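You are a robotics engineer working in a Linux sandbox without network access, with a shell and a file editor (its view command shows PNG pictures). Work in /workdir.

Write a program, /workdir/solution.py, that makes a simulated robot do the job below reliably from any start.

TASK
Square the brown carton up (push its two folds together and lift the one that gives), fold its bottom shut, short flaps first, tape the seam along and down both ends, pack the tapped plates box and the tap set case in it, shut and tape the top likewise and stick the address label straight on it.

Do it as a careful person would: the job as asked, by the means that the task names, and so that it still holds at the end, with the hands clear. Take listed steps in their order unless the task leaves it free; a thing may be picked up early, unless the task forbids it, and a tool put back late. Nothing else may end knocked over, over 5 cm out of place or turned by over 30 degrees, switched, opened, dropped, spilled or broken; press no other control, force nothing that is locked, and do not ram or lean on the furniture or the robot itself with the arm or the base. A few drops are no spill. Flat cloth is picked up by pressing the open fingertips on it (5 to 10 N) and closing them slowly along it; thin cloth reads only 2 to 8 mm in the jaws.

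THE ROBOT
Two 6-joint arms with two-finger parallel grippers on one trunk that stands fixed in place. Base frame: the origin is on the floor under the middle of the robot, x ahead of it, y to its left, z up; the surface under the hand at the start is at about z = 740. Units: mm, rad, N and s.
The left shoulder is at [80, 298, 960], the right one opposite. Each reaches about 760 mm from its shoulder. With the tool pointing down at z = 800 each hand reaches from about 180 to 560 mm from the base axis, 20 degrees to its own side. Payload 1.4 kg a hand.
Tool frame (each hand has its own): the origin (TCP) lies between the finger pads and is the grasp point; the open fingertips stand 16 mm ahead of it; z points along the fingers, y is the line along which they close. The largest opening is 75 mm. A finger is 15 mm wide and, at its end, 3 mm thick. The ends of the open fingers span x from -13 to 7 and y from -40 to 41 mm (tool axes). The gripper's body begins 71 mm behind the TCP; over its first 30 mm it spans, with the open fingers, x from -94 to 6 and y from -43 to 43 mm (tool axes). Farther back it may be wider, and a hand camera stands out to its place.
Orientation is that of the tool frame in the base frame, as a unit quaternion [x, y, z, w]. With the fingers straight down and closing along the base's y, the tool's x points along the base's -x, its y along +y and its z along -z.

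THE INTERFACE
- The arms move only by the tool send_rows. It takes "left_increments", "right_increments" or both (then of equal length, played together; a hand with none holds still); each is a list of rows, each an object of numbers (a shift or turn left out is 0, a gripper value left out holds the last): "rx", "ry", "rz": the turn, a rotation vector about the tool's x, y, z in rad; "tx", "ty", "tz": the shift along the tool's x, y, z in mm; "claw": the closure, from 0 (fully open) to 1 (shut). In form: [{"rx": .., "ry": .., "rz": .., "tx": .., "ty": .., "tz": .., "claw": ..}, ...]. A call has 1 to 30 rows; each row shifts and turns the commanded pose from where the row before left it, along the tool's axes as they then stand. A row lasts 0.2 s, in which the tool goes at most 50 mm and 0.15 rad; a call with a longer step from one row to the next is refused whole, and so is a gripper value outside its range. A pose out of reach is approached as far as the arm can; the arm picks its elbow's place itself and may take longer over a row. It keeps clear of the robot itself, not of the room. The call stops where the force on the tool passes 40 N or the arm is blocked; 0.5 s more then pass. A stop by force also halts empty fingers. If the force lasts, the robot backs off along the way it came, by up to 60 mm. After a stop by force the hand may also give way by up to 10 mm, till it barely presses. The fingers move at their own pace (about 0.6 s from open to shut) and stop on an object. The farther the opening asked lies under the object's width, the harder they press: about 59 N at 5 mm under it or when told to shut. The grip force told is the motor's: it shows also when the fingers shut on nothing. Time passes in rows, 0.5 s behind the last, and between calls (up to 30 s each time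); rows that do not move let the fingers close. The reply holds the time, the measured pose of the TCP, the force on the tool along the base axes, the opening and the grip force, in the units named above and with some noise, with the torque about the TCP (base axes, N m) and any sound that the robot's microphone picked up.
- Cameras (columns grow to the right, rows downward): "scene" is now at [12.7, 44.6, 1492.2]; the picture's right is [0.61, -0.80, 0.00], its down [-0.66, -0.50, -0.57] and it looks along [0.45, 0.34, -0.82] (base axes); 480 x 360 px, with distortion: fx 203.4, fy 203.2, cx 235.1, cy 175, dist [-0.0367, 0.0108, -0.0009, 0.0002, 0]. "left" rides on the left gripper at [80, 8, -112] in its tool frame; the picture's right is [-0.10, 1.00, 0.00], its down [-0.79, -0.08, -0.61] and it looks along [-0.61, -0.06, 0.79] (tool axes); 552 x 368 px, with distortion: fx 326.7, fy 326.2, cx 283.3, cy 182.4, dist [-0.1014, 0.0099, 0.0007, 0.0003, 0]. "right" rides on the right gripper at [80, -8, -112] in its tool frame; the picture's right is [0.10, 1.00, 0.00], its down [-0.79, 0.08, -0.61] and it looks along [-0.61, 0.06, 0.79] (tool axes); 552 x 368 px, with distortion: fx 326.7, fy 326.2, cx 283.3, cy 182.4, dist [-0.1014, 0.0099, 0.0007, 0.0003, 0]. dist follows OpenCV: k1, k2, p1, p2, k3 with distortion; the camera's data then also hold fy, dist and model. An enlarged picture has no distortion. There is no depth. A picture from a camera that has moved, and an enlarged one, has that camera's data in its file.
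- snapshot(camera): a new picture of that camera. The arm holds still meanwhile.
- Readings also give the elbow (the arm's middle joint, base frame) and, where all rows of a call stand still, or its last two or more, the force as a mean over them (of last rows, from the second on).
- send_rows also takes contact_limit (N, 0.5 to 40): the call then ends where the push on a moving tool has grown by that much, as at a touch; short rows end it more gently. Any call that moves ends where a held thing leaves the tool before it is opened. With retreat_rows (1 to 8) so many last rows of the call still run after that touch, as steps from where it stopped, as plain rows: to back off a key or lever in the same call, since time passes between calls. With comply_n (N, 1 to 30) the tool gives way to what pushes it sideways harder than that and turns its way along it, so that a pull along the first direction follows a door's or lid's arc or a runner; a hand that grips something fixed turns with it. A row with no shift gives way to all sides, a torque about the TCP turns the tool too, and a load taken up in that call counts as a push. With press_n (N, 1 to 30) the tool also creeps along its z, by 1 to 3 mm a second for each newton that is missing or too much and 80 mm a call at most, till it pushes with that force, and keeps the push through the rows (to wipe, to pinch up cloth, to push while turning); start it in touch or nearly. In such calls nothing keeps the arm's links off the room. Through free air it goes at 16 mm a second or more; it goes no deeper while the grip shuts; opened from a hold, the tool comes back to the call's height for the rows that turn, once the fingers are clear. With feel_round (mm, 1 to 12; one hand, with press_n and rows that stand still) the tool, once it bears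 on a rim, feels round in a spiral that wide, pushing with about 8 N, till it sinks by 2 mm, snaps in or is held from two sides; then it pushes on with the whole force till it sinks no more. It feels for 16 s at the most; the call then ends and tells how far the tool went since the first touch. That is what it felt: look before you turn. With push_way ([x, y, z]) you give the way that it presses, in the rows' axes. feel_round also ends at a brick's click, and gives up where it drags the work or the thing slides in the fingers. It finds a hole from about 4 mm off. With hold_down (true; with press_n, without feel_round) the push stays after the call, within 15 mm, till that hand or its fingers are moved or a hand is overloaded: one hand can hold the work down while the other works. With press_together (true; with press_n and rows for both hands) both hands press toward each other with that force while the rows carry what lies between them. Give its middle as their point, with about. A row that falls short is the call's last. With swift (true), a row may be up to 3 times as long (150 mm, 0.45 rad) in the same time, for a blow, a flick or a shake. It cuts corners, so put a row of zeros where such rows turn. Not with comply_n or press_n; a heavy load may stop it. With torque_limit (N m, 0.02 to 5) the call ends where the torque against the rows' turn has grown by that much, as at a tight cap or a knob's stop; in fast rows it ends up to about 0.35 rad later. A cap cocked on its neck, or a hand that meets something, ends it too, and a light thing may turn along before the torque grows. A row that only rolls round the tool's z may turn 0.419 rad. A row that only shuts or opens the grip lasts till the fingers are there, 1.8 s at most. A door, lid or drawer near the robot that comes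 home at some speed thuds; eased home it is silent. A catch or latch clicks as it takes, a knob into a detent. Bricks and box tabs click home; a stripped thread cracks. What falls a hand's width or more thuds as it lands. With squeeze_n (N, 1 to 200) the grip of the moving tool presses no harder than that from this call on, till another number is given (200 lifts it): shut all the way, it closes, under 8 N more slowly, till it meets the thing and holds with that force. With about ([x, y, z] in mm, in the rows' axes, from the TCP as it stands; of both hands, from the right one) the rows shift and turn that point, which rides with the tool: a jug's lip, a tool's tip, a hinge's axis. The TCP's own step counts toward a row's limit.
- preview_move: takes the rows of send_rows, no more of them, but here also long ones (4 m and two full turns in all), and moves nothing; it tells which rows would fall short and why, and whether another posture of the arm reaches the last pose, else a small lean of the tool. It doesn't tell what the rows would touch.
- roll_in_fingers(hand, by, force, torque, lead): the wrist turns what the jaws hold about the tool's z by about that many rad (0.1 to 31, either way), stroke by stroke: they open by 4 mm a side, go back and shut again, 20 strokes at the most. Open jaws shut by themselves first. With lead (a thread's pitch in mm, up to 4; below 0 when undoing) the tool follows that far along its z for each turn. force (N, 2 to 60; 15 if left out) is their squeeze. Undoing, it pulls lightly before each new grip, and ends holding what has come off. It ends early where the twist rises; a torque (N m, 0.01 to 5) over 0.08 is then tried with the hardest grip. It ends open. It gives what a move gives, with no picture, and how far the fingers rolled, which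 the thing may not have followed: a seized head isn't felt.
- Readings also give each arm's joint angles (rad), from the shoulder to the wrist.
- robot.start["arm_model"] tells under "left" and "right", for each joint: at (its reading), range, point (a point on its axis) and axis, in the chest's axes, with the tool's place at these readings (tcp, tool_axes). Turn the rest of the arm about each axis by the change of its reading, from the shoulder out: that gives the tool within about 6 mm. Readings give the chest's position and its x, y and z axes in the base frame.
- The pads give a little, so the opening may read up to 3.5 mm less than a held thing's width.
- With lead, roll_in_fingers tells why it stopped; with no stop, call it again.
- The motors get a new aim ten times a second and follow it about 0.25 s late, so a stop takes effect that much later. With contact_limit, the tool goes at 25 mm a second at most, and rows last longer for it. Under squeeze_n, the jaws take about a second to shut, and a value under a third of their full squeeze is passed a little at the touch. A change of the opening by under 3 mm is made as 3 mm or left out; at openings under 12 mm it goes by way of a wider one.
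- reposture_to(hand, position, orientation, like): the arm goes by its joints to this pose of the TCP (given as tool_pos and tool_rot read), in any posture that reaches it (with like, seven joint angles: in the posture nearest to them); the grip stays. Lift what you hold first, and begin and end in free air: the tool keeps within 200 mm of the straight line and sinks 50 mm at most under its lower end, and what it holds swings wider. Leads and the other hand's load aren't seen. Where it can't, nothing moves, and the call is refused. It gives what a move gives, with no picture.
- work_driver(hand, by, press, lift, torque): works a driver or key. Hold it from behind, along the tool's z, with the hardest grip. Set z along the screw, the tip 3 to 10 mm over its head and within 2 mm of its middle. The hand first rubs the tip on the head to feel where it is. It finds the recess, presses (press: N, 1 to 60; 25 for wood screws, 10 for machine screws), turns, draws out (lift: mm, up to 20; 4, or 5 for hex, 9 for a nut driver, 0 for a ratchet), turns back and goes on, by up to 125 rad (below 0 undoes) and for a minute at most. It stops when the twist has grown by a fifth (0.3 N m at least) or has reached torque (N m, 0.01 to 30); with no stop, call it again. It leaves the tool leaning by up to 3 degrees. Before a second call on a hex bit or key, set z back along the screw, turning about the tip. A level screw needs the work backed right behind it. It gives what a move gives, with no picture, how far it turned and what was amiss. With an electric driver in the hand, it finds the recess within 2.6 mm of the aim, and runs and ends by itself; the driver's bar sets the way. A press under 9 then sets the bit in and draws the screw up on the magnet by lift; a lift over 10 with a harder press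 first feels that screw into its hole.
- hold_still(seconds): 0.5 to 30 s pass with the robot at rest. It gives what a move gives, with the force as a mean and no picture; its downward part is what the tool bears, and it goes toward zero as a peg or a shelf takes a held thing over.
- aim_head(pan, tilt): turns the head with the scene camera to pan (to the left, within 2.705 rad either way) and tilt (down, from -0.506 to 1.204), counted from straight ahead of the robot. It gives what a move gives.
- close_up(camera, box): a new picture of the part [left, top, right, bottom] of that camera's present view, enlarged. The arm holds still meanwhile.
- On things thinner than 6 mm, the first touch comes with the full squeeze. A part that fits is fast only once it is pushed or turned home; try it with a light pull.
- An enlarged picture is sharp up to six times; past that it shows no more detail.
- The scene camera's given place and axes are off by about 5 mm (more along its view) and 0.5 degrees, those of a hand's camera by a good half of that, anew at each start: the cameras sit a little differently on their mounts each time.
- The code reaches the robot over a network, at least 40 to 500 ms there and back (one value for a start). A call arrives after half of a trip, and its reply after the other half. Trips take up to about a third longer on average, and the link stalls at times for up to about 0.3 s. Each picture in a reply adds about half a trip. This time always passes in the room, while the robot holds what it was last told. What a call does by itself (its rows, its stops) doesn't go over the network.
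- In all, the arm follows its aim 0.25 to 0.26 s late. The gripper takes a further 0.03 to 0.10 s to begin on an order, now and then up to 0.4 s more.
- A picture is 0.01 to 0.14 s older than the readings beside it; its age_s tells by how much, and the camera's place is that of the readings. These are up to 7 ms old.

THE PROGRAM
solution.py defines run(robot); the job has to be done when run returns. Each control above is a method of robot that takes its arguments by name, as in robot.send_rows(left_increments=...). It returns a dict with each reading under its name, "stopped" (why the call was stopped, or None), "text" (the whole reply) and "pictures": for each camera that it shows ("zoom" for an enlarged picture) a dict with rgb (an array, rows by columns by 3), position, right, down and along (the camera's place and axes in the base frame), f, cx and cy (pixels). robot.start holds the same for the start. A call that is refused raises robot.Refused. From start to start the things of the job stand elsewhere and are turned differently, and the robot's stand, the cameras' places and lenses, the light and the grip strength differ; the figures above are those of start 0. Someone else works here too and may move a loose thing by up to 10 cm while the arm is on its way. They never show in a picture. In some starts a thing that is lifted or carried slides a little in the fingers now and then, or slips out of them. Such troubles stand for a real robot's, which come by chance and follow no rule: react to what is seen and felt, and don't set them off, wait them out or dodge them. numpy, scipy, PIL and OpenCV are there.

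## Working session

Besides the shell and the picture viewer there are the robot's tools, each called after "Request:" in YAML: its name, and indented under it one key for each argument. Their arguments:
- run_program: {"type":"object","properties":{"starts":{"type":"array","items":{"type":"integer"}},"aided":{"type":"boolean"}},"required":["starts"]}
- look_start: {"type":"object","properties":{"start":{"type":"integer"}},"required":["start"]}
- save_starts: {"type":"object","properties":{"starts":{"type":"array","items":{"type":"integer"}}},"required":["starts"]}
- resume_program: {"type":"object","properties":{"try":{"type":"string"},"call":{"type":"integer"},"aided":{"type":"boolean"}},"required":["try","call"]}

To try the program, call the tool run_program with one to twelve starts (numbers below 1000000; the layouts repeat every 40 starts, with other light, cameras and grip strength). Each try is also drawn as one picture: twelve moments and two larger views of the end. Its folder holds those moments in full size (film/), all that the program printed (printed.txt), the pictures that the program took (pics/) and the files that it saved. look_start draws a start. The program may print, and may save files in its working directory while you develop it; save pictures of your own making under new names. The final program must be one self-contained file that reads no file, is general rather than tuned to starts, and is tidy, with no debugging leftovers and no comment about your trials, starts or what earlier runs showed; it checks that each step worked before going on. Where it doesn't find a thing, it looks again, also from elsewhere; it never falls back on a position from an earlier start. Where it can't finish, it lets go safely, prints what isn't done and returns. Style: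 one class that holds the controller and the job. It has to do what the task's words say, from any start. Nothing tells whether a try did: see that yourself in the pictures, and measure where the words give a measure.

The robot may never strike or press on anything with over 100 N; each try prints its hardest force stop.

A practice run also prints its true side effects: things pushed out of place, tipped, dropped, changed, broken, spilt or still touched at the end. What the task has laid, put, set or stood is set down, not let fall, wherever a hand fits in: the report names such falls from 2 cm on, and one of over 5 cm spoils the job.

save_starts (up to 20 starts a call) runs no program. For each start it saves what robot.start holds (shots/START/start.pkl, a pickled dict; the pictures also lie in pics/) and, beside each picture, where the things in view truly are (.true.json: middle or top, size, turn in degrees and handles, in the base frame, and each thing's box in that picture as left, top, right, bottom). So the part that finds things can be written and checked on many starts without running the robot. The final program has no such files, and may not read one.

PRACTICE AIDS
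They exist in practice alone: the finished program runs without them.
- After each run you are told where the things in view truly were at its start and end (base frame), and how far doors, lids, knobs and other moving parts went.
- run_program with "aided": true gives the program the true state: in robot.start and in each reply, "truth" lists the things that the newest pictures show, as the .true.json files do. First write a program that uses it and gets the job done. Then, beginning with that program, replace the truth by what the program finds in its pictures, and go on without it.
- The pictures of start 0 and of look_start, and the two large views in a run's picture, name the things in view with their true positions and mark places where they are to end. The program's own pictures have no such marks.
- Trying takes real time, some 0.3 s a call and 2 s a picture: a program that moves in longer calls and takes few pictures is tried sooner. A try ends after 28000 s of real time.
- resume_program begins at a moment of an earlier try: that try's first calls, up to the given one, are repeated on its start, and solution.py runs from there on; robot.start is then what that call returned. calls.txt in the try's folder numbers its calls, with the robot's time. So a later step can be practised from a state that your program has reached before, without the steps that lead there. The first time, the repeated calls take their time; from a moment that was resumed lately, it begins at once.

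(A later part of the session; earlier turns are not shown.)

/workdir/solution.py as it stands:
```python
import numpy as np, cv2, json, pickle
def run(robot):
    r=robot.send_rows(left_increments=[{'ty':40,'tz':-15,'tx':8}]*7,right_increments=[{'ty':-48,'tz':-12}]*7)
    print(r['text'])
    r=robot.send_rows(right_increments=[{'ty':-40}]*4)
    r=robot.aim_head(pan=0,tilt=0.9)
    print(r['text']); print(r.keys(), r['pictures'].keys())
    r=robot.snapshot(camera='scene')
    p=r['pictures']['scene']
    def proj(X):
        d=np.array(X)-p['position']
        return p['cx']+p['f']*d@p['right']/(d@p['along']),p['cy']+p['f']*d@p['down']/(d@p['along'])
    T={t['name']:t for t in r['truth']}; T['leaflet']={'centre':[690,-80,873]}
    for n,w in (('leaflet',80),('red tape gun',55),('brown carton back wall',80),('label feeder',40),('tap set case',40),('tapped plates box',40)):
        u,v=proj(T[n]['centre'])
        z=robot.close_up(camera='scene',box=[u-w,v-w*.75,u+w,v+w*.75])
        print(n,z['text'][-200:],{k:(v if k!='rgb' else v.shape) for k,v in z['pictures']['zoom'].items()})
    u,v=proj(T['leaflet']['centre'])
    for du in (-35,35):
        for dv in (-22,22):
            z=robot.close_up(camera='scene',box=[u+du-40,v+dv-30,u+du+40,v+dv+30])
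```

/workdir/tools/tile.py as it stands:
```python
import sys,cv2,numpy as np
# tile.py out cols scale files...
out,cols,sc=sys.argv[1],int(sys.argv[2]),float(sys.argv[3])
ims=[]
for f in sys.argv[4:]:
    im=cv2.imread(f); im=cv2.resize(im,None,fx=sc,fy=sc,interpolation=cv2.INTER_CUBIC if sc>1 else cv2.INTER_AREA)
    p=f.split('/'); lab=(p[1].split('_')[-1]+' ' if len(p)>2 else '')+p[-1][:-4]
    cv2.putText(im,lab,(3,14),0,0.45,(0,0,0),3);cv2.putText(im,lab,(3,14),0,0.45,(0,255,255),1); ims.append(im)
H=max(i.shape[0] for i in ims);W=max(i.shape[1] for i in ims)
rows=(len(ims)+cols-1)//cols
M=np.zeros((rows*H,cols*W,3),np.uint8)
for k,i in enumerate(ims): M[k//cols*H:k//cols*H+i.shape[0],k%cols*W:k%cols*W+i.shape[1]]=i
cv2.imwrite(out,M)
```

View /workdir/view/a.png

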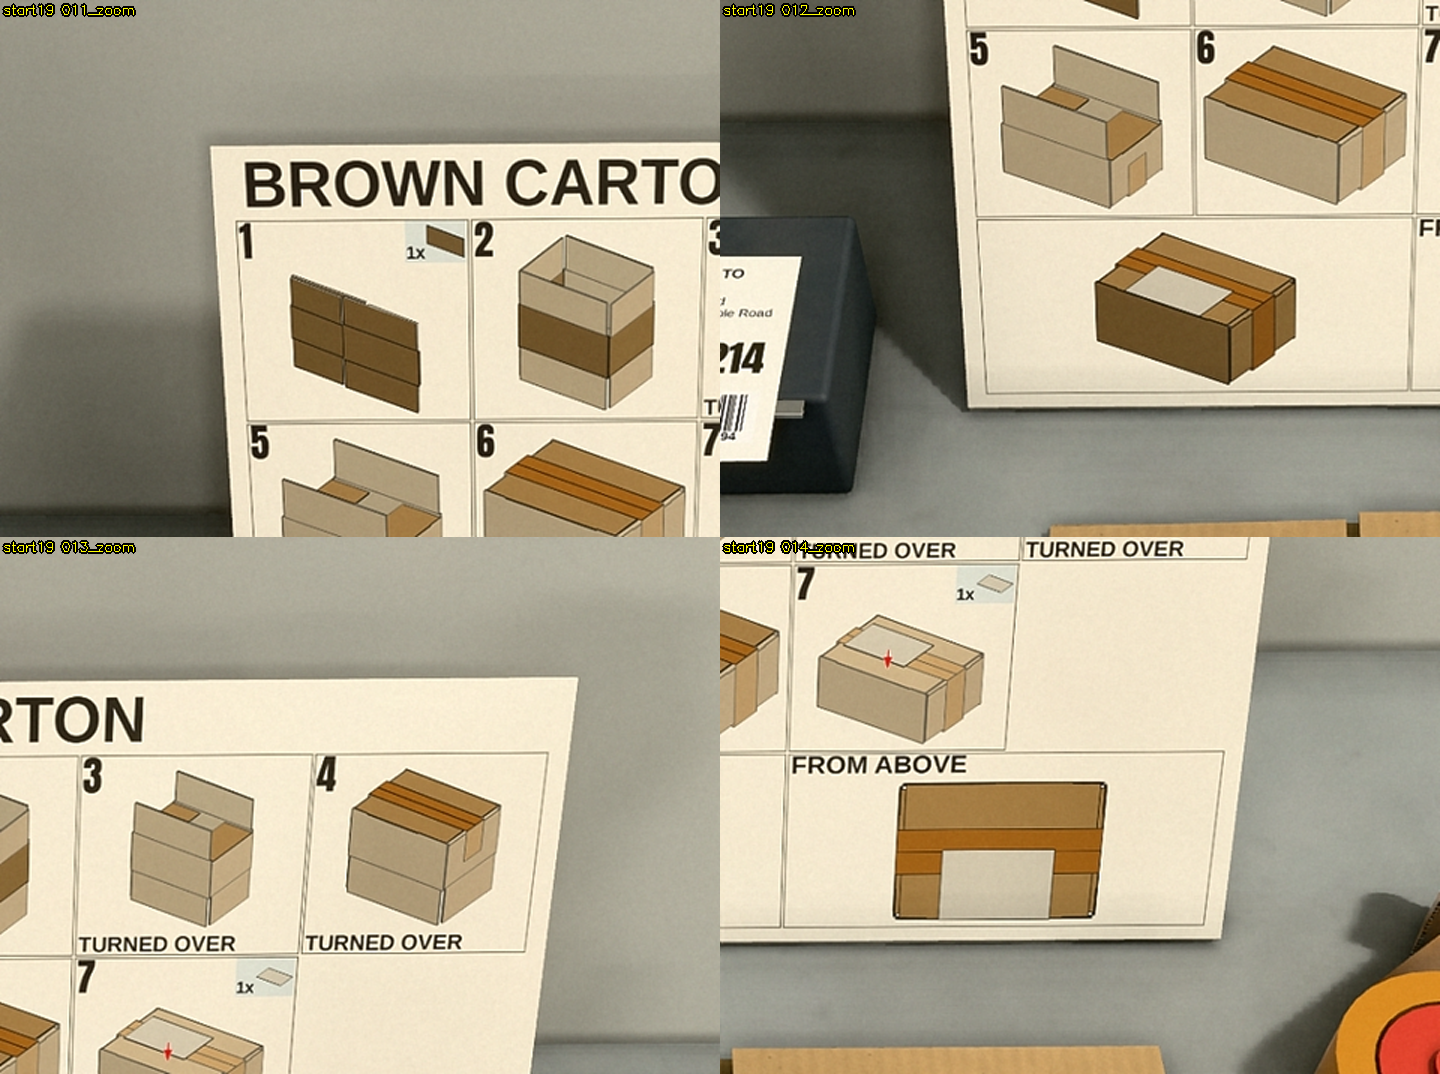

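View /workdir/view/b.png

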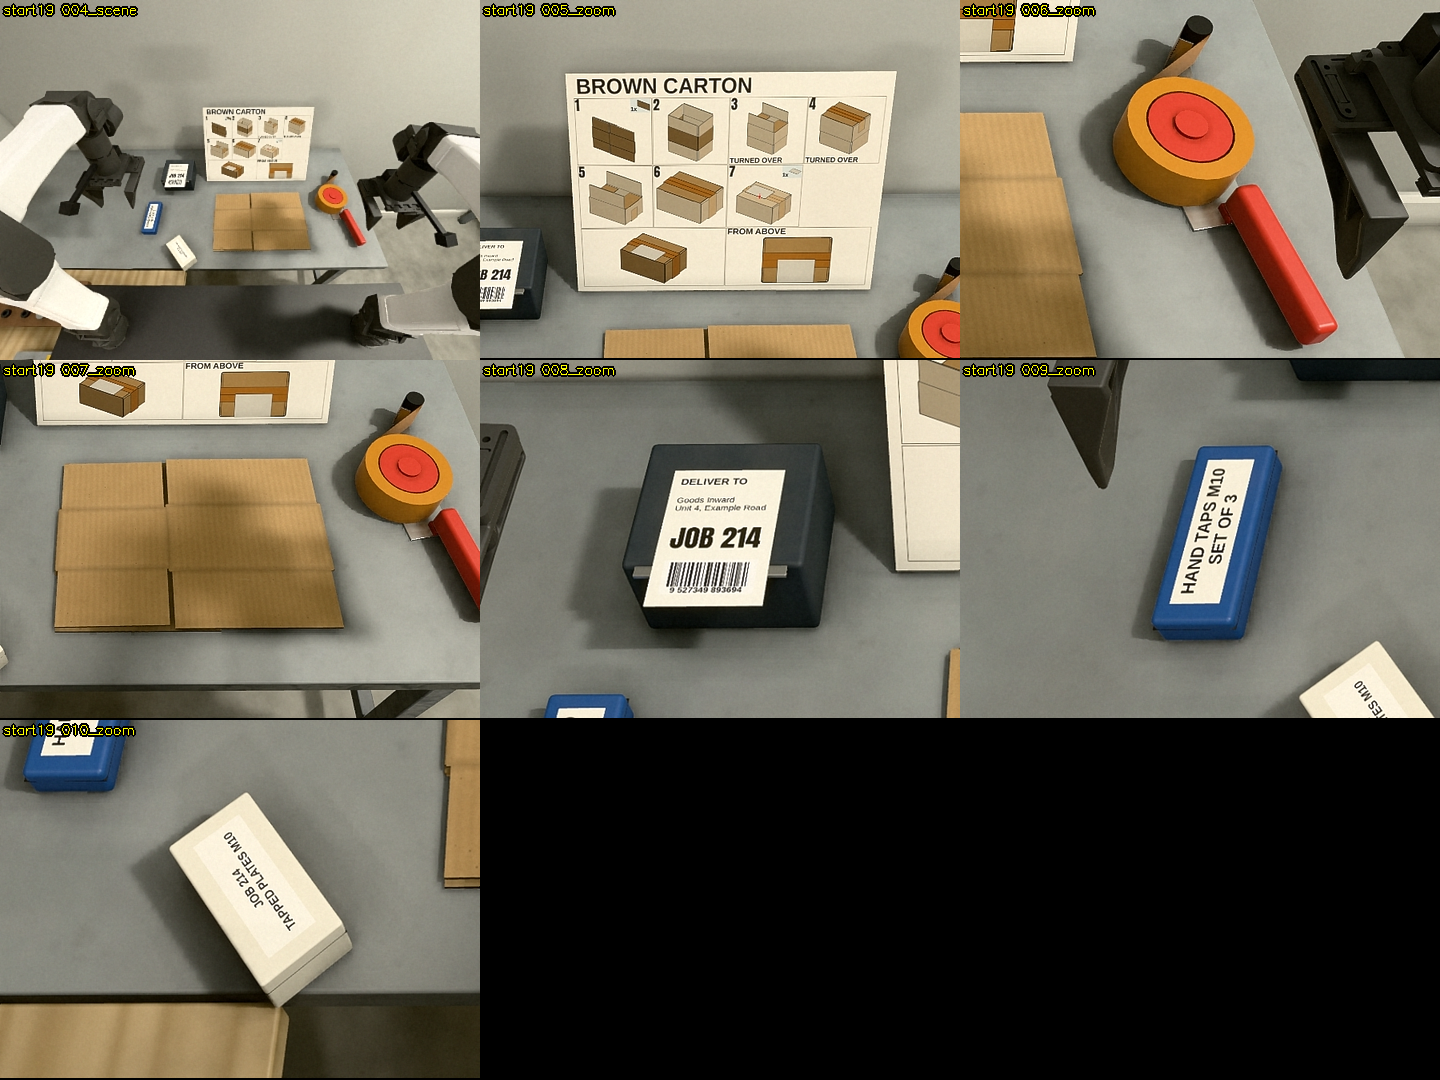

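View /workdir/runs/004_start19/film.png

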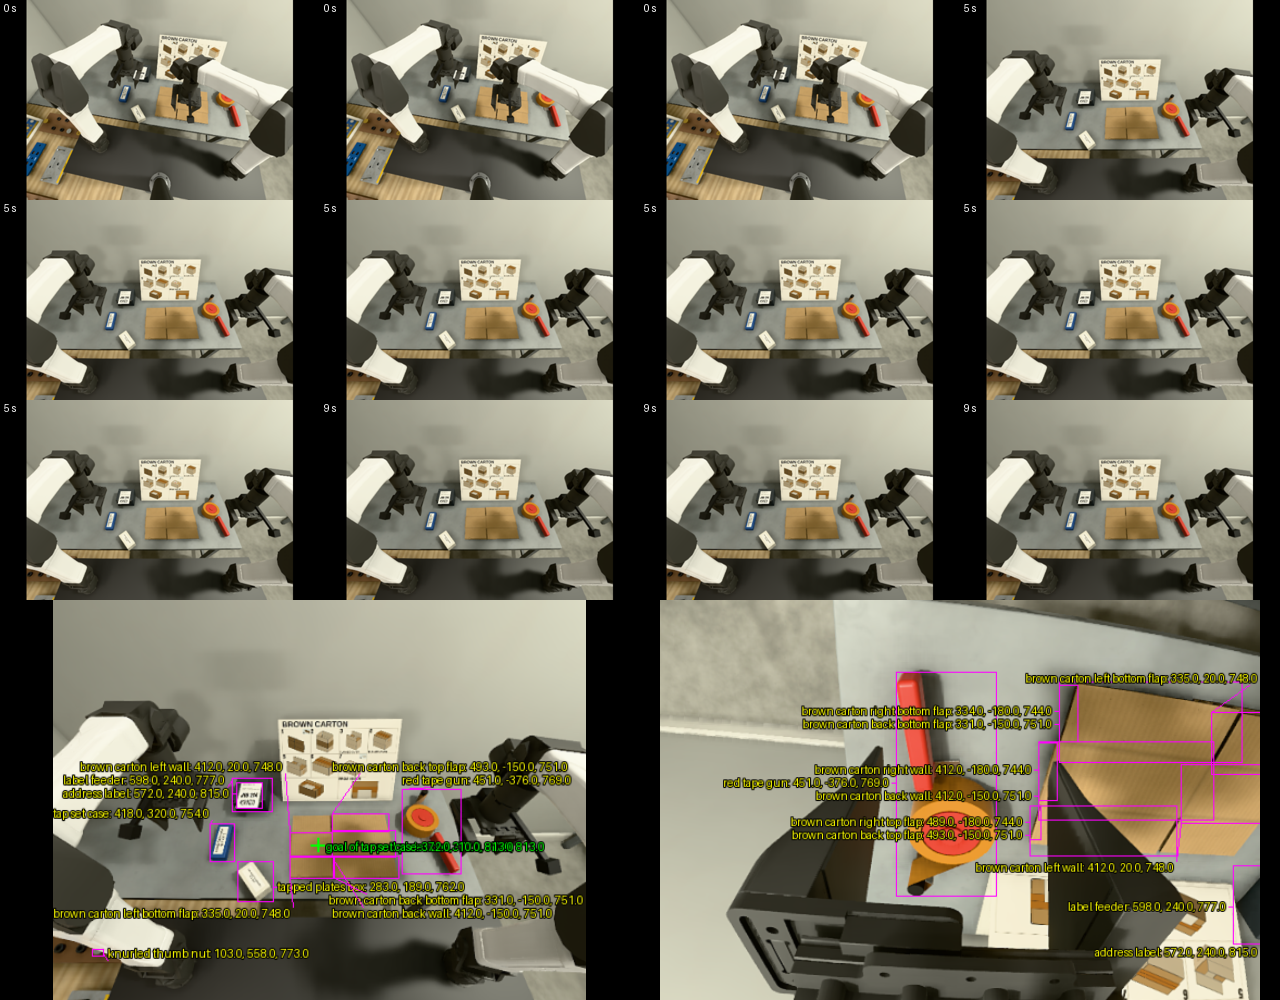

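```bash
cd /workdir && head -18 runs/004_start19/printed.txt
python3 - <<'EOF'
import os
for b in ('osmesa','egl'):
    print(b, os.system(f"MUJOCO_GL={b} python3 -c \"import mujoco;m=mujoco.MjModel.from_xml_string('<mujoco/>');r=mujoco.Renderer(m);print('ok')\" 2>&1 | tail -1"))
EOF
python3 - <<'EOF'
import pickle,numpy as np
from scipy.spatial.transform import Rotation as Rot
np.set_printoptions(precision=2,suppress=True,linewidth=150)
for s in (0,5,19):
  d=pickle.load(open(f'/workdir/shots/{s}/start.pkl','rb'))
  for h in ('left','right'):
    m=d['arm_model'][h]
    q=np.array([0,0,0,np.pi/2,0,np.pi/2,0])
    R=np.eye(3);t=np.zeros(3)
    out=[]
    for i in range(7):
        a=np.array(m['axis'][i]);p=np.array(m['point'][i])
        if i!=2: out.append(np.r_[R@p+t,R@a])
        Ri=Rot.from_rotvec(a*(q[i]-m['at'][i])).as_matrix()
        t=t+R@(p-Ri@p);R=R@Ri
    if s==0: print(np.array(out))
    print(h,R@m['tcp']+t,(R@np.array(m['tool_axes']).T).T.ravel())
EOF
```

```text
time_s: 1.3
left_tool_pos: [312.4, 299.6, 1033.4]
left_tool_rot: [0.0, 1.0, 0.004, 0.002]
left_wrist_force: [-0.2, -0.2, -0.5]
left_ft_torque: [0.03, -0.02, 0.05]
left_opening: 75.0
left_grip_force: 0.2
left_joint angles: [0.007, 0.108, 0.0, 1.497, 1.532, 1.58, 0.007]
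left_elbow: [109.1, 300.0, 1221.8]
left hand out of reach, approached as far as the arm can: row 3 (row 3: joint 4 at its end (1 is at the shoulder); short by 43.0 mm and 0.0 rad)
right_tool_pos: [267.7, -202.1, 990.8]
right_tool_rot: [0.0, 1.0, -0.002, 0.003]
right_wrist_force: [2.2, -0.2, 1.3]
right_ft_torque: [-0.01, 0.01, -0.01]
right_opening: 75.0
right_grip_force: 0.2
right_joint angles: [0.374, -0.01, 0.0, 1.792, 1.356, 1.576, 0.375]
right_elbow: [76.1, -294.2, 1224.1]
AttributeError: 'NoneType' object has no attribute 'glGetError'
AttributeError: 'NoneType' object has no attribute 'eglQueryString'
osmesa 0
egl 0
[[ 60.   300.   -40.9    0.     0.    -1.  ]
 [ 79.97 299.95   0.    -0.     1.     0.  ]
 [ 80.04 299.96 263.97  -0.     1.     0.  ]
 [325.   300.   324.02  -0.     1.    -0.  ]
 [399.07 299.97 363.51  -0.    -0.     1.  ]
 [434.3  300.04 324.    -1.    -0.    -0.  ]]
left [565.33 300.01 280.01] [ 0.  0. -1. -0.  1.  0.  1.  0.  0.]
[[  60.   -300.    -40.9     0.      0.      1.  ]
 [  80.03 -299.95    0.      0.      1.      0.  ]
 [  80.02 -299.96  264.02    0.      1.     -0.  ]
 [ 325.03 -299.99  323.95    0.      1.     -0.  ]
 [ 399.05 -299.96  363.44   -0.      0.     -1.  ]
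 [ 434.33 -300.    323.92    1.     -0.     -0.  ]]
right [ 565.33 -300.05  279.91] [-0. -0. -1.  0.  1. -0.  1. -0. -0.]
left [565.28 300.04 280.09] [-0.  0. -1. -0.  1.  0.  1.  0. -0.]
right [ 565.32 -300.03  279.91] [ 0.  0. -1. -0.  1.  0.  1.  0. -0.]
left [565.41 299.96 279.95] [ 0. -0. -1.  0.  1. -0.  1. -0.  0.]
right [ 565.36 -300.03  279.91] [-0. -0. -1. -0.  1. -0.  1.  0. -0.]
```

```bash
cd /workdir && mkdir -p src exp && cat > src/base.py <<'EOF'
import numpy as np
import cv2
from scipy.spatial.transform import Rotation

L, R = 'left', 'right'
TABLE = 740.0
UP = np.array([0.0, 0.0, 1.0])
J_LOW = np.array([-2.58, -1.535, 0.035, -1.535, -1.535, -2.059])
J_HIGH = np.array([2.58, 2.059, 3.054, 1.535, 1.535, 2.059])
FORE, FORE_BEND = np.hypot(245.0, 60.0), np.arctan2(60.0, 245.0)


def vec(*a):
    return np.array(a, float)


def unit(v):
    return np.asarray(v, float) / np.linalg.norm(v)


def turn(axis, deg):
    return Rotation.from_rotvec(unit(axis) * np.radians(deg)).as_matrix()


def rx(deg):
    c, s = np.cos(np.radians(deg)), np.sin(np.radians(deg))
    return np.array([[1, 0, 0], [0, c, -s], [0, s, c]])


def ry(deg):
    c, s = np.cos(np.radians(deg)), np.sin(np.radians(deg))
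    return np.array([[c, 0, s], [0, 1, 0], [-s, 0, c]])


def rz(deg):
    c, s = np.cos(np.radians(deg)), np.sin(np.radians(deg))
    return np.array([[c, -s, 0], [s, c, 0], [0, 0, 1]])


def pose(p=(0, 0, 0), rot=None):
    T = np.eye(4)
    T[:3, 3] = p
    if rot is not None:
        T[:3, :3] = rot
    return T


def inv(T):
    return pose(-T[:3, :3].T @ T[:3, 3], T[:3, :3].T)


def at(T, p):
    return np.asarray(p, float) @ T[:3, :3].T + T[:3, 3]


def shifted(T, d):
    return pose(T[:3, 3] + d, T[:3, :3])


def rotvec(M):
    return Rotation.from_matrix(M).as_rotvec()


def between(A, B, s):
    w = rotvec(A[:3, :3].T @ B[:3, :3])
    return pose(A[:3, 3] + s * (B[:3, 3] - A[:3, 3]), A[:3, :3] @ Rotation.from_rotvec(w * s).as_matrix())


def axes(z, x):
    """Tool orientation with the fingers along z and the camera's side toward x."""
    z = unit(z)
    x = unit(x - np.dot(x, z) * z)
    return np.column_stack([x, np.cross(z, x), z])


DOWN = axes((0, 0, -1), vec(-1, 0, 0))


def arm_points(hand, q):
    """Shoulder, elbow, wrist pitch joint, wrist yaw joint and tool pose for yaw, 3 pitches, yaw, roll."""
    d = np.degrees(q)
    M = rz(d[0])
    shoulder = vec(60, 300 if hand == L else -300, 960) + 20 * M[:, 0]
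    M = M @ ry(d[1])
    elbow = shoulder + 264 * M[:, 2]
    M = M @ ry(d[2] - 90)
    pitch = elbow + M @ vec(245, 0, 60)
    M = M @ ry(d[3])
    yaw = pitch + 74 * M[:, 0]
    M = M @ rz(d[4]) @ rx(d[5])
    return shoulder, elbow, pitch, yaw, pose(yaw + M @ vec(166.3, 0, -44), M @ ry(90))


def fk(hand, q):
    return arm_points(hand, q)[4]


def ik(hand, T):
    """Joint angles for a tool pose and the least distance to a joint's end (negative: out of reach)."""
    w = T[:3, 3] - 166.3 * T[:3, 2] - 44 * T[:3, 0] - vec(60, 300 if hand == L else -300, 960)
    q0 = np.arctan2(w[1], w[0])
    M = rz(-np.degrees(q0)) @ T[:3, :3] @ ry(-90)
    q4 = np.arcsin(np.clip(M[1, 0], -1, 1))
    slope = np.arctan2(-M[2, 0], M[0, 0])
    q5 = np.arctan2(-M[1, 2], M[1, 1])
    r, z = np.hypot(w[0], w[1]) - 20 - 74 * np.cos(slope), w[2] + 74 * np.sin(slope)
    c = (r * r + z * z - 264 ** 2 - FORE ** 2) / (2 * 264 * FORE)
    bend = np.arccos(np.clip(c, -1, 1))
    q1 = np.arctan2(r, z) - np.arctan2(FORE * np.sin(bend), 264 + FORE * np.cos(bend))
    q2 = bend + FORE_BEND
    q = vec(q0, q1, q2, slope - q1 - q2 + np.pi / 2, q4, q5)
    return q, min(np.min(q - J_LOW), np.min(J_HIGH - q), bend - 0.15 - max(c - 1, 0))


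def project(pic, X):
    d = np.asarray(X, float) - pic['position']
    depth = d @ pic['along']
    x, y = d @ pic['right'] / depth, d @ pic['down'] / depth
    if 'dist' in pic:
        k1, k2, p1, p2, k3 = pic['dist']
        r2 = x * x + y * y
        k = 1 + r2 * (k1 + r2 * (k2 + r2 * k3))
        x, y = x * k + 2 * p1 * x * y + p2 * (r2 + 2 * x * x), y * k + p1 * (r2 + 2 * y * y) + 2 * p2 * x * y
    return np.stack([pic['cx'] + pic['f'] * x, pic['cy'] + pic.get('fy', pic['f']) * y], -1)


def rays(pic, uv):
    uv = np.asarray(uv, float)
    xy = (uv - (pic['cx'], pic['cy'])) / (pic['f'], pic.get('fy', pic['f']))
    if 'dist' in pic:
        xy = cv2.undistortPoints(xy.reshape(-1, 1, 2), np.eye(3), np.asarray(pic['dist'], float)).reshape(xy.shape)
    return xy[..., :1] * pic['right'] + xy[..., 1:] * pic['down'] + pic['along']


def on_level(pic, uv, z):
    d = rays(pic, uv)
    return pic['position'] + d * ((z - pic['position'][2]) / d[..., 2:])
EOF
cat > src/ctl.py <<'EOF'
import json, pickle
np.set_printoptions(precision=1, suppress=True, linewidth=200)


class Ctl:
    def __init__(self, robot):
        self.robot = robot
        self.now = robot.start
        self.cmd = {h: self.tool(h) for h in (L, R)}
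        self.n = 0
        self.T = {}
        self.log = []
        self.took(robot.start, 0)

    def took(self, reply, k=1):
        self.now = reply
        self.n += k
        for t in reply.get('truth') or []:
            self.T[t['name'].replace('brown carton ', '')] = dict(t, n=self.n)
        self.log.append(dict({k: v for k, v in reply.items() if k != 'pictures'}, n=self.n, cmd={h: self.cmd[h].copy() for h in self.cmd}))
        return reply

    def tool(self, h):
        return pose(self.now[h + '_tool_pos'], Rotation.from_quat(self.now[h + '_tool_rot']).as_matrix())

    def force(self, h):
        return np.array(self.now[h + '_wrist_force'])

    def play(self, paths, claws=None, **opt):
        n = max(len(p) for p in paths.values())
        paths = {h: list(p) + [p[-1]] * (n - len(p)) for h, p in paths.items()}
        for i in range(0, n, 30):
            args = {}
            for h, p in paths.items():
                rows = []
                for T in p[i:i + 30]:
                    D = inv(self.cmd[h]) @ T
                    row = dict(zip(('rx', 'ry', 'rz', 'tx', 'ty', 'tz'), map(float, np.r_[rotvec(D[:3, :3]), D[:3, 3]])))
                    if claws and h in claws:
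                        row['claw'] = float(np.clip(1 - claws[h] / 75, 0, 1))
                    rows.append(row)
                    self.cmd[h] = T
                args[h + '_increments'] = rows
            r = self.took(self.robot.send_rows(**args, **opt))
            extra = [l for l in r['text'].split('\n') if not l.startswith(('time_s', 'left_', 'right_', 'chest', 'head'))]
            if extra or r['stopped']:
                print('  #%d' % self.n, r['stopped'], extra)
            if r['stopped'] or 'out of reach' in r['text']:
                for h in paths:
                    self.cmd[h] = self.tool(h)
                return False
        return True

    def move(self, left=None, right=None, v=200, w=0.7, claws=None, **opt):
        goals = {h: (g if isinstance(g, list) else [g]) for h, g in ((L, left), (R, right)) if g is not None}
        m = max(map(len, goals.values()))
        paths = {h: [self.cmd[h]] for h in goals}
        for k in range(m):
            legs = {h: (paths[h][-1], g[min(k, len(g) - 1)]) for h, g in goals.items()}
            n = 1
            for A, B in legs.values():
                D = inv(A) @ B
                n = max(n, int(np.ceil(max(np.linalg.norm(D[:3, 3]) / (0.2 * v), np.linalg.norm(rotvec(D[:3, :3])) / (0.2 * w)))))
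            for h, (A, B) in legs.items():
                paths[h] += [between(A, B, (i + 1) / n) for i in range(n)]
        for h, p in paths.items():
            worst = min(p, key=lambda T: ik(h, T)[1])
            if ik(h, worst)[1] < 0:
                print('  UNREACH', h, worst[:3, 3], np.degrees(ik(h, worst)[0]))
        return self.play({h: p[1:] for h, p in paths.items()}, claws, **opt)

    def swing(self, left=None, right=None, claws=None):
        goals = {h: g for h, g in ((L, left), (R, right)) if g is not None}
        q = {h: (ik(h, self.cmd[h])[0], ik(h, g)[0] if g.ndim == 2 else g) for h, g in goals.items()}
        n = 1
        while True:
            paths = {h: [self.cmd[h]] + [fk(h, a + (b - a) * (i + 1) / n) for i in range(n)] for h, (a, b) in q.items()}
            steps = [inv(A) @ B for p in paths.values() for A, B in zip(p, p[1:])]
            over = max(max(np.linalg.norm(D[:3, 3]) / 48, np.linalg.norm(rotvec(D[:3, :3])) / 0.145) for D in steps)
            if over <= 1 or n > 200:
                return self.play({h: p[1:] for h, p in paths.items()}, claws)
            n = max(n + 1, int(n * over))

    def grip(self, h, opening, **opt):
        return self.play({h: [self.cmd[h]]}, {h: opening}, **opt)

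    def wait(self, s):
        self.took(self.robot.hold_still(seconds=s))

    def head(self, pan, tilt):
        self.took(self.robot.aim_head(pan=pan, tilt=tilt))
        self.view = None

    def snap(self, cam='scene'):
        p = self.took(self.robot.snapshot(camera=cam))['pictures'][cam]
        if cam == 'scene':
            self.view = p
        return p

    def zoom(self, X, half=60):
        if getattr(self, 'view', None) is None:
            self.snap()
        u, v = project(self.view, X)
        u, v = np.clip(u, half, 480 - half), np.clip(v, half * .75, 360 - half * .75)
        return self.took(self.robot.close_up(camera='scene', box=[float(u - half), float(v - half * .75), float(u + half), float(v + half * .75)]))['pictures']['zoom']

    def say(self, tag, *hands):
        print('#%d %s' % (self.n, tag), *['%s p%s e%s F%s o%.1f' % (h[0], self.tool(h)[:3, 3], self.tool(h)[:3, 3] - self.cmd[h][:3, 3], self.force(h), self.now[h + '_opening']) for h in hands])

    def state(self):
        c = self.T.get('brown carton', {})
        print('   carton', c.get('centre'), c.get('yaw'), c.get('tilt'), ' '.join('%s%s%.0f' % (''.join(w[0] for w in k.split()[:2]), '=' if t['n'] == self.n else '~', t['now']) for k, t in sorted(self.T.items(), key=lambda kv: kv[0].split()[1:] + kv[0].split()[:1]) if 'now' in t))


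def run(robot):
    c = Ctl(robot)
    try:
        experiment(c)
    finally:
        pickle.dump(c.log, open('log.pkl', 'wb'))
EOF
cat > mk <<'EOF'
#!/bin/bash
cd /workdir; cat src/base.py src/ctl.py "$@" > solution.py; python3 -m py_compile solution.py
EOF
chmod +x mk
cat > exp/e1.py <<'EOF'
def experiment(c):
    for h in (L,R):
        q,m=ik(h,c.tool(h)); print(h,q.round(3).tolist(),c.now[h+'_joint angles'],fk(h,q)[:3,3]-c.tool(h)[:3,3])
    c.head(0,0.9)
    c.move(left=pose((250,480,1000),rz(40)@DOWN))
    # hand views of the gun
    for P,d,x in (((560,-370,850),(0,0,-1),(-1,0,0)),((540,-300,800),(0.3,-1,-0.6),(0,0,1)),((560,-440,810),(0.3,1,-1),(0,0,1)),((600,-350,830),(0.2,0,-1),(0,1,0))):
        T=pose(P,axes(d,vec(*x))); q,m=ik(R,T); print(np.degrees(q),m)
    c.move(right=[pose((350,-350,950),DOWN),pose((530,-350,850),DOWN)])
    c.snap(R)
    c.move(right=pose((550,-350,840),rz(-90)@DOWN));c.snap(R)
    c.move(right=[pose((530,-350,850),DOWN),pose((560,-370,840),rz(80)@DOWN)]);c.snap(R)
    c.move(right=pose((400,-250,980),DOWN))
    # show the gripper
    for x in ((-0.6,0,0.8),(0.8,0,0.6),(0.6,0,-0.8),(-0.8,0,-0.6)):
        T=pose((330,50,1100),axes((0,1,0),vec(*x))); q,m=ik(R,T); print(np.degrees(q),m)
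        if m>0:
            c.swing(right=T,claws={R:75}); c.zoom(at(T,(-20,0,-70)),80); c.say('show',R)
            c.grip(R,0); c.zoom(at(T,(-20,0,-40)),50)
    c.swing(right=pose((300,-100,950),DOWN))
    # press the table
    c.move(left=[pose((320,320,900),DOWN),pose((300,330,770),DOWN)],claws={L:0});c.say('over',L)
    for k in range(3):
        c.play({L:[c.cmd[L]]*2});c.say('zero',L)
    for z in range(764,730,-4):
        c.move(left=pose((300,330,z),DOWN));c.say('z%d'%z,L)
    c.wait(2);c.say('wait',L)
    c.move(left=pose((300,330,790),DOWN));c.say('up',L)
    c.move(left=pose((300,330,730),DOWN),contact_limit=5);c.say('touch',L)
    c.move(left=pose((300,330,790),DOWN));c.say('up',L)
EOF
./mk exp/e1.py
```

```text
(no output)
```

Request:
run_program:
  starts: [19]
  aided: true

```text
start 19: the program crashed; ended at 25 s after 12 calls; force stops 0; side effects: none; picture: runs/005_start19/film.png
truly, at the start (base frame, mm): brown carton middle [412.0, -10.0, 742.0], turned -90.0 degrees; tapped plates box middle [283.0, 189.0, 762.0], turned 40.0 degrees; brown carton inside top [372.0, -10.0, 813.0], turned -90.0 degrees; tap set case middle [418.0, 320.0, 754.0], turned 0.0 degrees; address label middle [572.0, 240.0, 815.0], turned -90.0 degrees; brown carton front bottom flap middle [331.0, -10.0, 742.0], turned to 0.0 degrees (shut 90.0, open 0.0); brown carton back bottom flap middle [331.0, -150.0, 751.0], turned to 0.0 degrees (shut 90.0, open 0.0); brown carton left bottom flap middle [335.0, 20.0, 748.0], turned to 0.0 degrees (shut 90.0, open 0.0); brown carton left wall middle [412.0, 20.0, 748.0], turned to 2.0 degrees (shut 90.0, open 0.0); brown carton back wall middle [412.0, -150.0, 751.0], turned to 178.0 degrees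 (shut 90.0, open 0.0); brown carton left top flap middle [489.0, 20.0, 748.0], turned to 0.0 degrees (shut 90.0, open 0.0); brown carton front top flap middle [493.0, -10.0, 742.0], turned to 0.0 degrees (shut 90.0, open 0.0); brown carton back top flap middle [493.0, -150.0, 751.0], turned to 0.0 degrees (shut 90.0, open 0.0); label feeder middle [598.0, 240.0, 777.0], turned -90.0 degrees; red tape gun middle [451.0, -376.0, 769.0], turned 10.0 degrees; thick washer middle [103.0, 501.0, 774.0], turned 0.0 degrees
truly, at the end (base frame, mm): brown carton middle [412.0, -10.0, 742.0], turned -90.0 degrees; tapped plates box middle [283.0, 189.0, 762.0], turned 40.0 degrees; brown carton inside top [372.0, -10.0, 813.0], turned -90.0 degrees; tap set case middle [418.0, 320.0, 754.0], turned 0.0 degrees; address label middle [572.0, 240.0, 815.0], turned -90.0 degrees; thick washer middle [163.0, 501.0, 774.0], turned 0.0 degrees; jig parts board middle [133.0, 615.0, 759.0], turned 0.0 degrees; brown carton left bottom flap middle [335.0, 20.0, 748.0], turned to 0.0 degrees (shut 90.0, open 0.0); brown carton left wall middle [412.0, 20.0, 748.0], turned to 2.0 degrees (shut 90.0, open 0.0); brown carton front bottom flap middle [331.0, -10.0, 742.0], turned to 0.0 degrees (shut 90.0, open 0.0); brown carton left top flap middle [489.0, 20.0, 748.0], turned to 0.0 degrees (shut 90.0, open 0.0); brown carton front top flap middle [493.0, -10.0, 742.0], turned to 0.0 degrees (shut 90.0, open 0.0); brown carton back bottom flap middle [331.0, -150.0, 751.0], turned to 0.0 degrees (shut 90.0, open 0.0); jig base middle [-67.0, 545.0, 780.0], turned 0.0 degrees; brown carton back wall middle [412.0, -150.0, 751.0], turned to 178.0 degrees (shut 90.0, open 0.0); brown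 carton back top flap middle [493.0, -150.0, 751.0], turned to 0.0 degrees (shut 90.0, open 0.0)
truly, parts that move: brown carton front bottom flap turns from 90 (shut) to 0 (open) degrees: 0 at the start, 0 to 0 on the way, 0 at the end; brown carton back bottom flap turns from 90 (shut) to 0 (open) degrees: 0 at the start, 0 to 0 on the way, 0 at the end; brown carton left bottom flap turns from 90 (shut) to 0 (open) degrees: 0 at the start, 0 to 0 on the way, 0 at the end; brown carton left wall turns from 90 (shut) to 0 (open) degrees: 2 at the start, 2 to 2 on the way, 2 at the end; brown carton back wall turns from 90 (shut) to 0 (open) degrees: 178 at the start, 178 to 178 on the way, 178 at the end; brown carton left top flap turns from 90 (shut) to 0 (open) degrees: 0 at the start, 0 to 0 on the way, 0 at the end; brown carton front top flap turns from 90 (shut) to 0 (open) degrees: 0 at the start, 0 to 0 on the way, 0 at the end; brown carton back top flap turns from 90 (shut) to 0 (open) degrees: 0 at the start, 0 to 0 on the way, 0 at the end
left [-0.257, 0.203, 1.504, 1.433, 0.007, -0.255] [0.257, 0.202, 0.0, 1.504, 1.433, 1.576, 0.255] [-0.  0.  0.]
right [0.765, 0.289, 1.589, 1.261, 0.0, 0.765] [0.764, 0.291, 0.0, 1.587, 1.262, 1.571, 0.764] [-0. -0.  0.]
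  #2 None ["left joints allow a turn about the tool's z of: [2.094, -2.269]"]
[-7.3 76.1 13.8 90.1 -0.  -7.3] -0.3735348930496324
[ 20.2  66.8  72.3  47.  -59.9 -83. ] 0.4890600639908702
[-31.9  89.5  13.8  92.   44.2  68.6] -0.3180752384026909
[-10.5  60.8  48.1  59.9   2.   79.7] 0.44998508198413967
  #3 None ["right joints allow a turn about the tool's z of: [2.094, -1.92]"]
  UNREACH right [ 535.  -350.   847.5] [-7.4 74.1 17.  88.9  0.  15.1]
  #5 None ["right joints allow a turn about the tool's z of: [0.524, -0.524]"]
  UNREACH right [ 539. -356.  847.] [ -4.2  75.7  13.8  90.5  -0.  -28.2]
  #7 None ["right joints allow a turn about the tool's z of: [0.349, -0.524]"]
  #9 None ["right joints allow a turn about the tool's z of: [1.92, -2.269]"]
[ 31.8  11.9 129.3 -51.2  58.2 143.1] -0.4390915447965087
[  38.     0.4  140.   -50.4   52.  -126.9] -0.15529743558818065
[ 37.   -5.5 129.6 -34.1  53.  -36.9] 0.6103268671068037
  #10 None ["right joints allow a turn about the tool's z of: [2.618, -1.396]"]
Traceback (most recent call last):
  File "solution.py", line 255, in run
    experiment(c)
    ~~~~~~~~~~^^^
  File "solution.py", line 275, in experiment
    c.swing(right=T,claws={R:75}); c.zoom(at(T,(-20,0,-70)),80); c.say('show',R)
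                                                                 ~~~~~^^^^^^^^^^
  File "solution.py", line 245, in say
    print('#%d %s' % (self.n, tag), *['%s p%s e%s F%s o%.1f' % (h[0], self.tool(h)[:3, 3], self.tool(h)[:3, 3] - self.cmd[h][:3, 3], self.force(h), self.now[h + '_opening']) for h in hands])
                                                                      ~~~~~~~~~^^^
  File "solution.py", line 161, in tool
    return pose(self.now[h + '_tool_pos'], Rotation.from_quat(self.now[h + '_tool_rot']).as_matrix())
                ~~~~~~~~^^^^^^^^^^^^^^^^^
KeyError: 'right_tool_pos'
```

```bash
cd /workdir && python3 - <<'EOF'
s=open('src/ctl.py').read()
s=s.replace("        self.now = reply\n","        self.now = {**self.now, **reply}\n")
s=s.replace("'chest', 'head'))]","'chest', 'head')) and 'joints allow' not in l]")
open('src/ctl.py','w').write(s)
s=open('exp/e1.py').read()
a=s.index("    for h in (L,R):"); b=s.index("    c.head")
s=s[:a]+s[b:]
a=s.index("    # hand views"); b=s.index("    c.move(right=pose((400,-250,980)")
s=s[:a]+'''    for P,d,x in (((570,-350,850),(0.5,0,-1),(-1,0,0)),((590,-320,830),(0.5,0,-1),(0,1,0)),((600,-370,830),(0.5,0.,-1),(0,-1,0))):
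        T=pose(P,axes(d,vec(*x))); c.swing(right=shifted(T,UP*40)); c.move(right=T); c.snap(R); c.move(right=shifted(T,UP*40))
'''+s[b:]
open('exp/e1.py','w').write(s)
EOF
./mk exp/e1.py
```

```text
(no output)
```

Request:
run_program:
  starts: [19]
  aided: true

```text
start 19: the program ran to its end; ended at 64 s after 42 calls; force stops 3, the hardest at 60 N; side effects: none; picture: runs/006_start19/film.png
truly, at the start (base frame, mm): brown carton middle [412.0, -10.0, 742.0], turned -90.0 degrees; tapped plates box middle [283.0, 189.0, 762.0], turned 40.0 degrees; brown carton inside top [372.0, -10.0, 813.0], turned -90.0 degrees; tap set case middle [418.0, 320.0, 754.0], turned 0.0 degrees; address label middle [572.0, 240.0, 815.0], turned -90.0 degrees; brown carton front bottom flap middle [331.0, -10.0, 742.0], turned to 0.0 degrees (shut 90.0, open 0.0); brown carton back bottom flap middle [331.0, -150.0, 751.0], turned to 0.0 degrees (shut 90.0, open 0.0); brown carton left bottom flap middle [335.0, 20.0, 748.0], turned to 0.0 degrees (shut 90.0, open 0.0); brown carton left wall middle [412.0, 20.0, 748.0], turned to 2.0 degrees (shut 90.0, open 0.0); brown carton back wall middle [412.0, -150.0, 751.0], turned to 178.0 degrees (shut 90.0, open 0.0); brown carton left top flap middle [489.0, 20.0, 748.0], turned to 0.0 degrees (shut 90.0, open 0.0); brown carton front top flap middle [493.0, -10.0, 742.0], turned to 0.0 degrees (shut 90.0, open 0.0); brown carton back top flap middle [493.0, -150.0, 751.0], turned to 0.0 degrees (shut 90.0, open 0.0); label feeder middle [598.0, 240.0, 777.0], turned -90.0 degrees; red tape gun middle [451.0, -376.0, 769.0], turned 10.0 degrees; thick washer middle [103.0, 501.0, 774.0], turned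 0.0 degrees
truly, at the end (base frame, mm): brown carton middle [412.0, -10.0, 742.0], turned -90.0 degrees; tapped plates box middle [283.0, 189.0, 762.0], turned 40.0 degrees; brown carton inside top [372.0, -10.0, 813.0], turned -90.0 degrees; tap set case middle [418.0, 320.0, 754.0], turned 0.0 degrees; address label middle [572.0, 240.0, 815.0], turned -90.0 degrees; brown carton back bottom flap middle [331.0, -150.0, 751.0], turned to 0.0 degrees (shut 90.0, open 0.0); brown carton front bottom flap middle [331.0, -10.0, 742.0], turned to 0.0 degrees (shut 90.0, open 0.0); brown carton back wall middle [412.0, -150.0, 751.0], turned to 178.0 degrees (shut 90.0, open 0.0); brown carton left bottom flap middle [335.0, 20.0, 748.0], turned to 0.0 degrees (shut 90.0, open 0.0); brown carton left wall middle [412.0, 20.0, 748.0], turned to 2.0 degrees (shut 90.0, open 0.0); thick washer middle [103.0, 501.0, 774.0], turned 0.0 degrees; brown carton back top flap middle [493.0, -150.0, 751.0], turned to 0.0 degrees (shut 90.0, open 0.0); brown carton front top flap middle [493.0, -10.0, 742.0], turned to 0.0 degrees (shut 90.0, open 0.0); knurled thumb nut middle [103.0, 558.0, 773.0], turned 0.0 degrees; brown carton left top flap middle [489.0, 20.0, 748.0], turned to 0.0 degrees (shut 90.0, open 0.0); label feeder middle [598.0, 240.0, 777.0], turned -90.0 degrees
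truly, parts that move: brown carton front bottom flap turns from 90 (shut) to 0 (open) degrees: 0 at the start, 0 to 0 on the way, 0 at the end; brown carton back bottom flap turns from 90 (shut) to 0 (open) degrees: 0 at the start, 0 to 0 on the way, 0 at the end; brown carton left bottom flap turns from 90 (shut) to 0 (open) degrees: 0 at the start, 0 to 0 on the way, 0 at the end; brown carton left wall turns from 90 (shut) to 0 (open) degrees: 2 at the start, 2 to 2 on the way, 2 at the end; brown carton back wall turns from 90 (shut) to 0 (open) degrees: 178 at the start, 178 to 178 on the way, 178 at the end; brown carton left top flap turns from 90 (shut) to 0 (open) degrees: 0 at the start, 0 to 0 on the way, 0 at the end; brown carton front top flap turns from 90 (shut) to 0 (open) degrees: 0 at the start, 0 to 0 on the way, 0 at the end; brown carton back top flap turns from 90 (shut) to 0 (open) degrees: 0 at the start, 0 to 0 on the way, 0 at the end
0 z764 l p[300.  329.6 765.5] e[ 0.  -0.4  1.5] F[-0.1  0.2  1.3] o0.0
#31 z760 l p[300.2 329.7 761.2] e[ 0.2 -0.3  1.2] F[ 0.4 -0.4  1.2] o0.0
#32 z756 l p[300.2 329.9 756.4] e[ 0.2 -0.1  0.4] F[-1.   1.1  0.9] o0.0
#33 z752 l p[300.1 329.2 754.5] e[ 0.1 -0.8  2.5] F[ 1.4 -0.4 11.6] o0.0
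#34 z748 l p[299.8 329.4 753.8] e[-0.2 -0.6  5.8] F[ 1.  -2.2 23.4] o0.0
#35 z744 l p[296.  329.1 751.4] e[-4.  -0.9  7.4] F[ 1.6 -0.4 30.1] o0.0
  #36 stopped in row 1 (left hand): the force on the tool passed its limit at 41 N (the readings are from after the stop); the commanded pose is now the measured one ['stops so far: 1, the hardest at 41 N', 'stopped in row 1 (left hand): the force on the tool passed its limit at 41 N (the readings are from after the stop); the commanded pose is now the measured one']
#36 z740 l p[298.9 330.4 754. ] e[0. 0. 0.] F[ 2.3 -0.1 18.4] o0.0
  #37 stopped in row 1 (left hand): the force on the tool passed its limit at 60 N (the readings are from after the stop); the commanded pose is now the measured one ['stops so far: 2, the hardest at 60 N', 'stopped in row 1 (left hand): the force on the tool passed its limit at 60 N (the readings are from after the stop); the commanded pose is now the measured one']
#37 z736 l p[299.1 330.5 754.1] e[0. 0. 0.] F[ 1.2 -0.3 14.8] o0.0
  #38 stopped in row 1 (left hand): the force on the tool passed its limit at 48 N (the readings are from after the stop); the commanded pose is now the measured one ['stops so far: 3, the hardest at 60 N', 'stopped in row 1 (left hand): the force on the tool passed its limit at 48 N (the readings are from after the stop); the commanded pose is now the measured one']
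#38 z732 l p[299.3 330.8 754.4] e[0. 0. 0.] F[ 3.  -0.5 13.2] o0.0
#39 wait l p[299.4 331.  754.6] e[0.1 0.2 0.2] F[ 3.  -1.2 12.4] o0.0
  #40 None ['stops so far: 3, the hardest at 60 N']
#40 up l p[297.3 329.8 788.3] e[-2.7 -0.2 -1.7] F[-0.8 -0.3  0.2] o0.0
  #41 stopped in row 2 (left hand): the force on the tool changed by as much as was asked; the commanded pose now lies on the row's line, as far along as the tool got ['stops so far: 3, the hardest at 60 N', "stopped in row 2 (left hand): the force on the tool changed by as much as was asked; the commanded pose now lies on the row's line, as far along as the tool got"]
#41 touch l p[297.1 329.2 755.5] e[0. 0. 0.] F[0.9 0.3 1.3] o0.0
  #42 None ['stops so far: 3, the hardest at 60 N']
#42 up l p[300.5 329.7 789.7] e[ 0.5 -0.3 -0.3] F[ 1.2  0.  -0.5] o0.0
```

```bash
cd /workdir && head -20 runs/006_start19/printed.txt; ls runs/006_start19/pics | grep png | tr '\n' ' '; python3 tools/tile.py view/a.png 2 1.3 $(ls runs/006_start19/pics/*_right.png | tail -3); python3 tools/tile.py view/b.png 2 1.3 runs/006_start19/pics/*zoom.png
```

```text
[ 31.8  11.9 129.3 -51.2  58.2 143.1] -0.4390915447965087
[  38.     0.4  140.   -50.4   52.  -126.9] -0.15529743558818065
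[ 37.   -5.5 129.6 -34.1  53.  -36.9] 0.6103268671068037
#18 show r p[ 331.6   49.2 1099.2] e[ 1.6 -0.8 -0.8] F[ 1.  -0.1 -0.6] o75.0
[ 31.    6.3 119.8 -36.1  59.   53.1] 0.5060193499311629
#22 show r p[ 331.    50.1 1100.2] e[1.  0.1 0.2] F[-0.9 -0.5 -0.2] o75.0
#26 over l p[300.2 329.9 771.6] e[ 0.2 -0.1  1.6] F[-0.2  0.1  0.5] o0.0
#27 zero l p[299.3 329.4 770.7] e[-0.7 -0.6  0.7] F[ 0.2  1.3 -0.2] o0.0
#28 zero l p[299.3 329.4 770.7] e[-0.7 -0.6  0.7] F[-0.8 -0.3  0.9] o0.0
#29 zero l p[299.3 329.4 770.7] e[-0.7 -0.6  0.7] F[ 0.8 -0.3  0. ] o0.0
#30 z764 l p[300.  329.6 765.5] e[ 0.  -0.4  1.5] F[-0.1  0.2  1.3] o0.0
#31 z760 l p[300.2 329.7 761.2] e[ 0.2 -0.3  1.2] F[ 0.4 -0.4  1.2] o0.0
#32 z756 l p[300.2 329.9 756.4] e[ 0.2 -0.1  0.4] F[-1.   1.1  0.9] o0.0
#33 z752 l p[300.1 329.2 754.5] e[ 0.1 -0.8  2.5] F[ 1.4 -0.4 11.6] o0.0
#34 z748 l p[299.8 329.4 753.8] e[-0.2 -0.6  5.8] F[ 1.  -2.2 23.4] o0.0
#35 z744 l p[296.  329.1 751.4] e[-4.  -0.9  7.4] F[ 1.6 -0.4 30.1] o0.0
  #36 stopped in row 1 (left hand): the force on the tool passed its limit at 41 N (the readings are from after the stop); the commanded pose is now the measured one ['stops so far: 1, the hardest at 41 N', 'stopped in row 1 (left hand): the force on the tool passed its limit at 41 N (the readings are from after the stop); the commanded pose is now the measured one']
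#36 z740 l p[298.9 330.4 754. ] e[0. 0. 0.] F[ 2.3 -0.1 18.4] o0.0
  #37 stopped in row 1 (left hand): the force on the tool passed its limit at 60 N (the readings are from after the stop); the commanded pose is now the measured one ['stops so far: 2, the hardest at 60 N', 'stopped in row 1 (left hand): the force on the tool passed its limit at 60 N (the readings are from after the stop); the commanded pose is now the measured one']
#37 z736 l p[299.1 330.5 754.1] e[0. 0. 0.] F[ 1.2 -0.3 14.8] o0.0
000_left.png 000_right.png 000_scene.png 006_right.png 011_right.png 016_right.png 021_scene.png 022_zoom.png 024_zoom.png 027_zoom.png 029_zoom.png 
```

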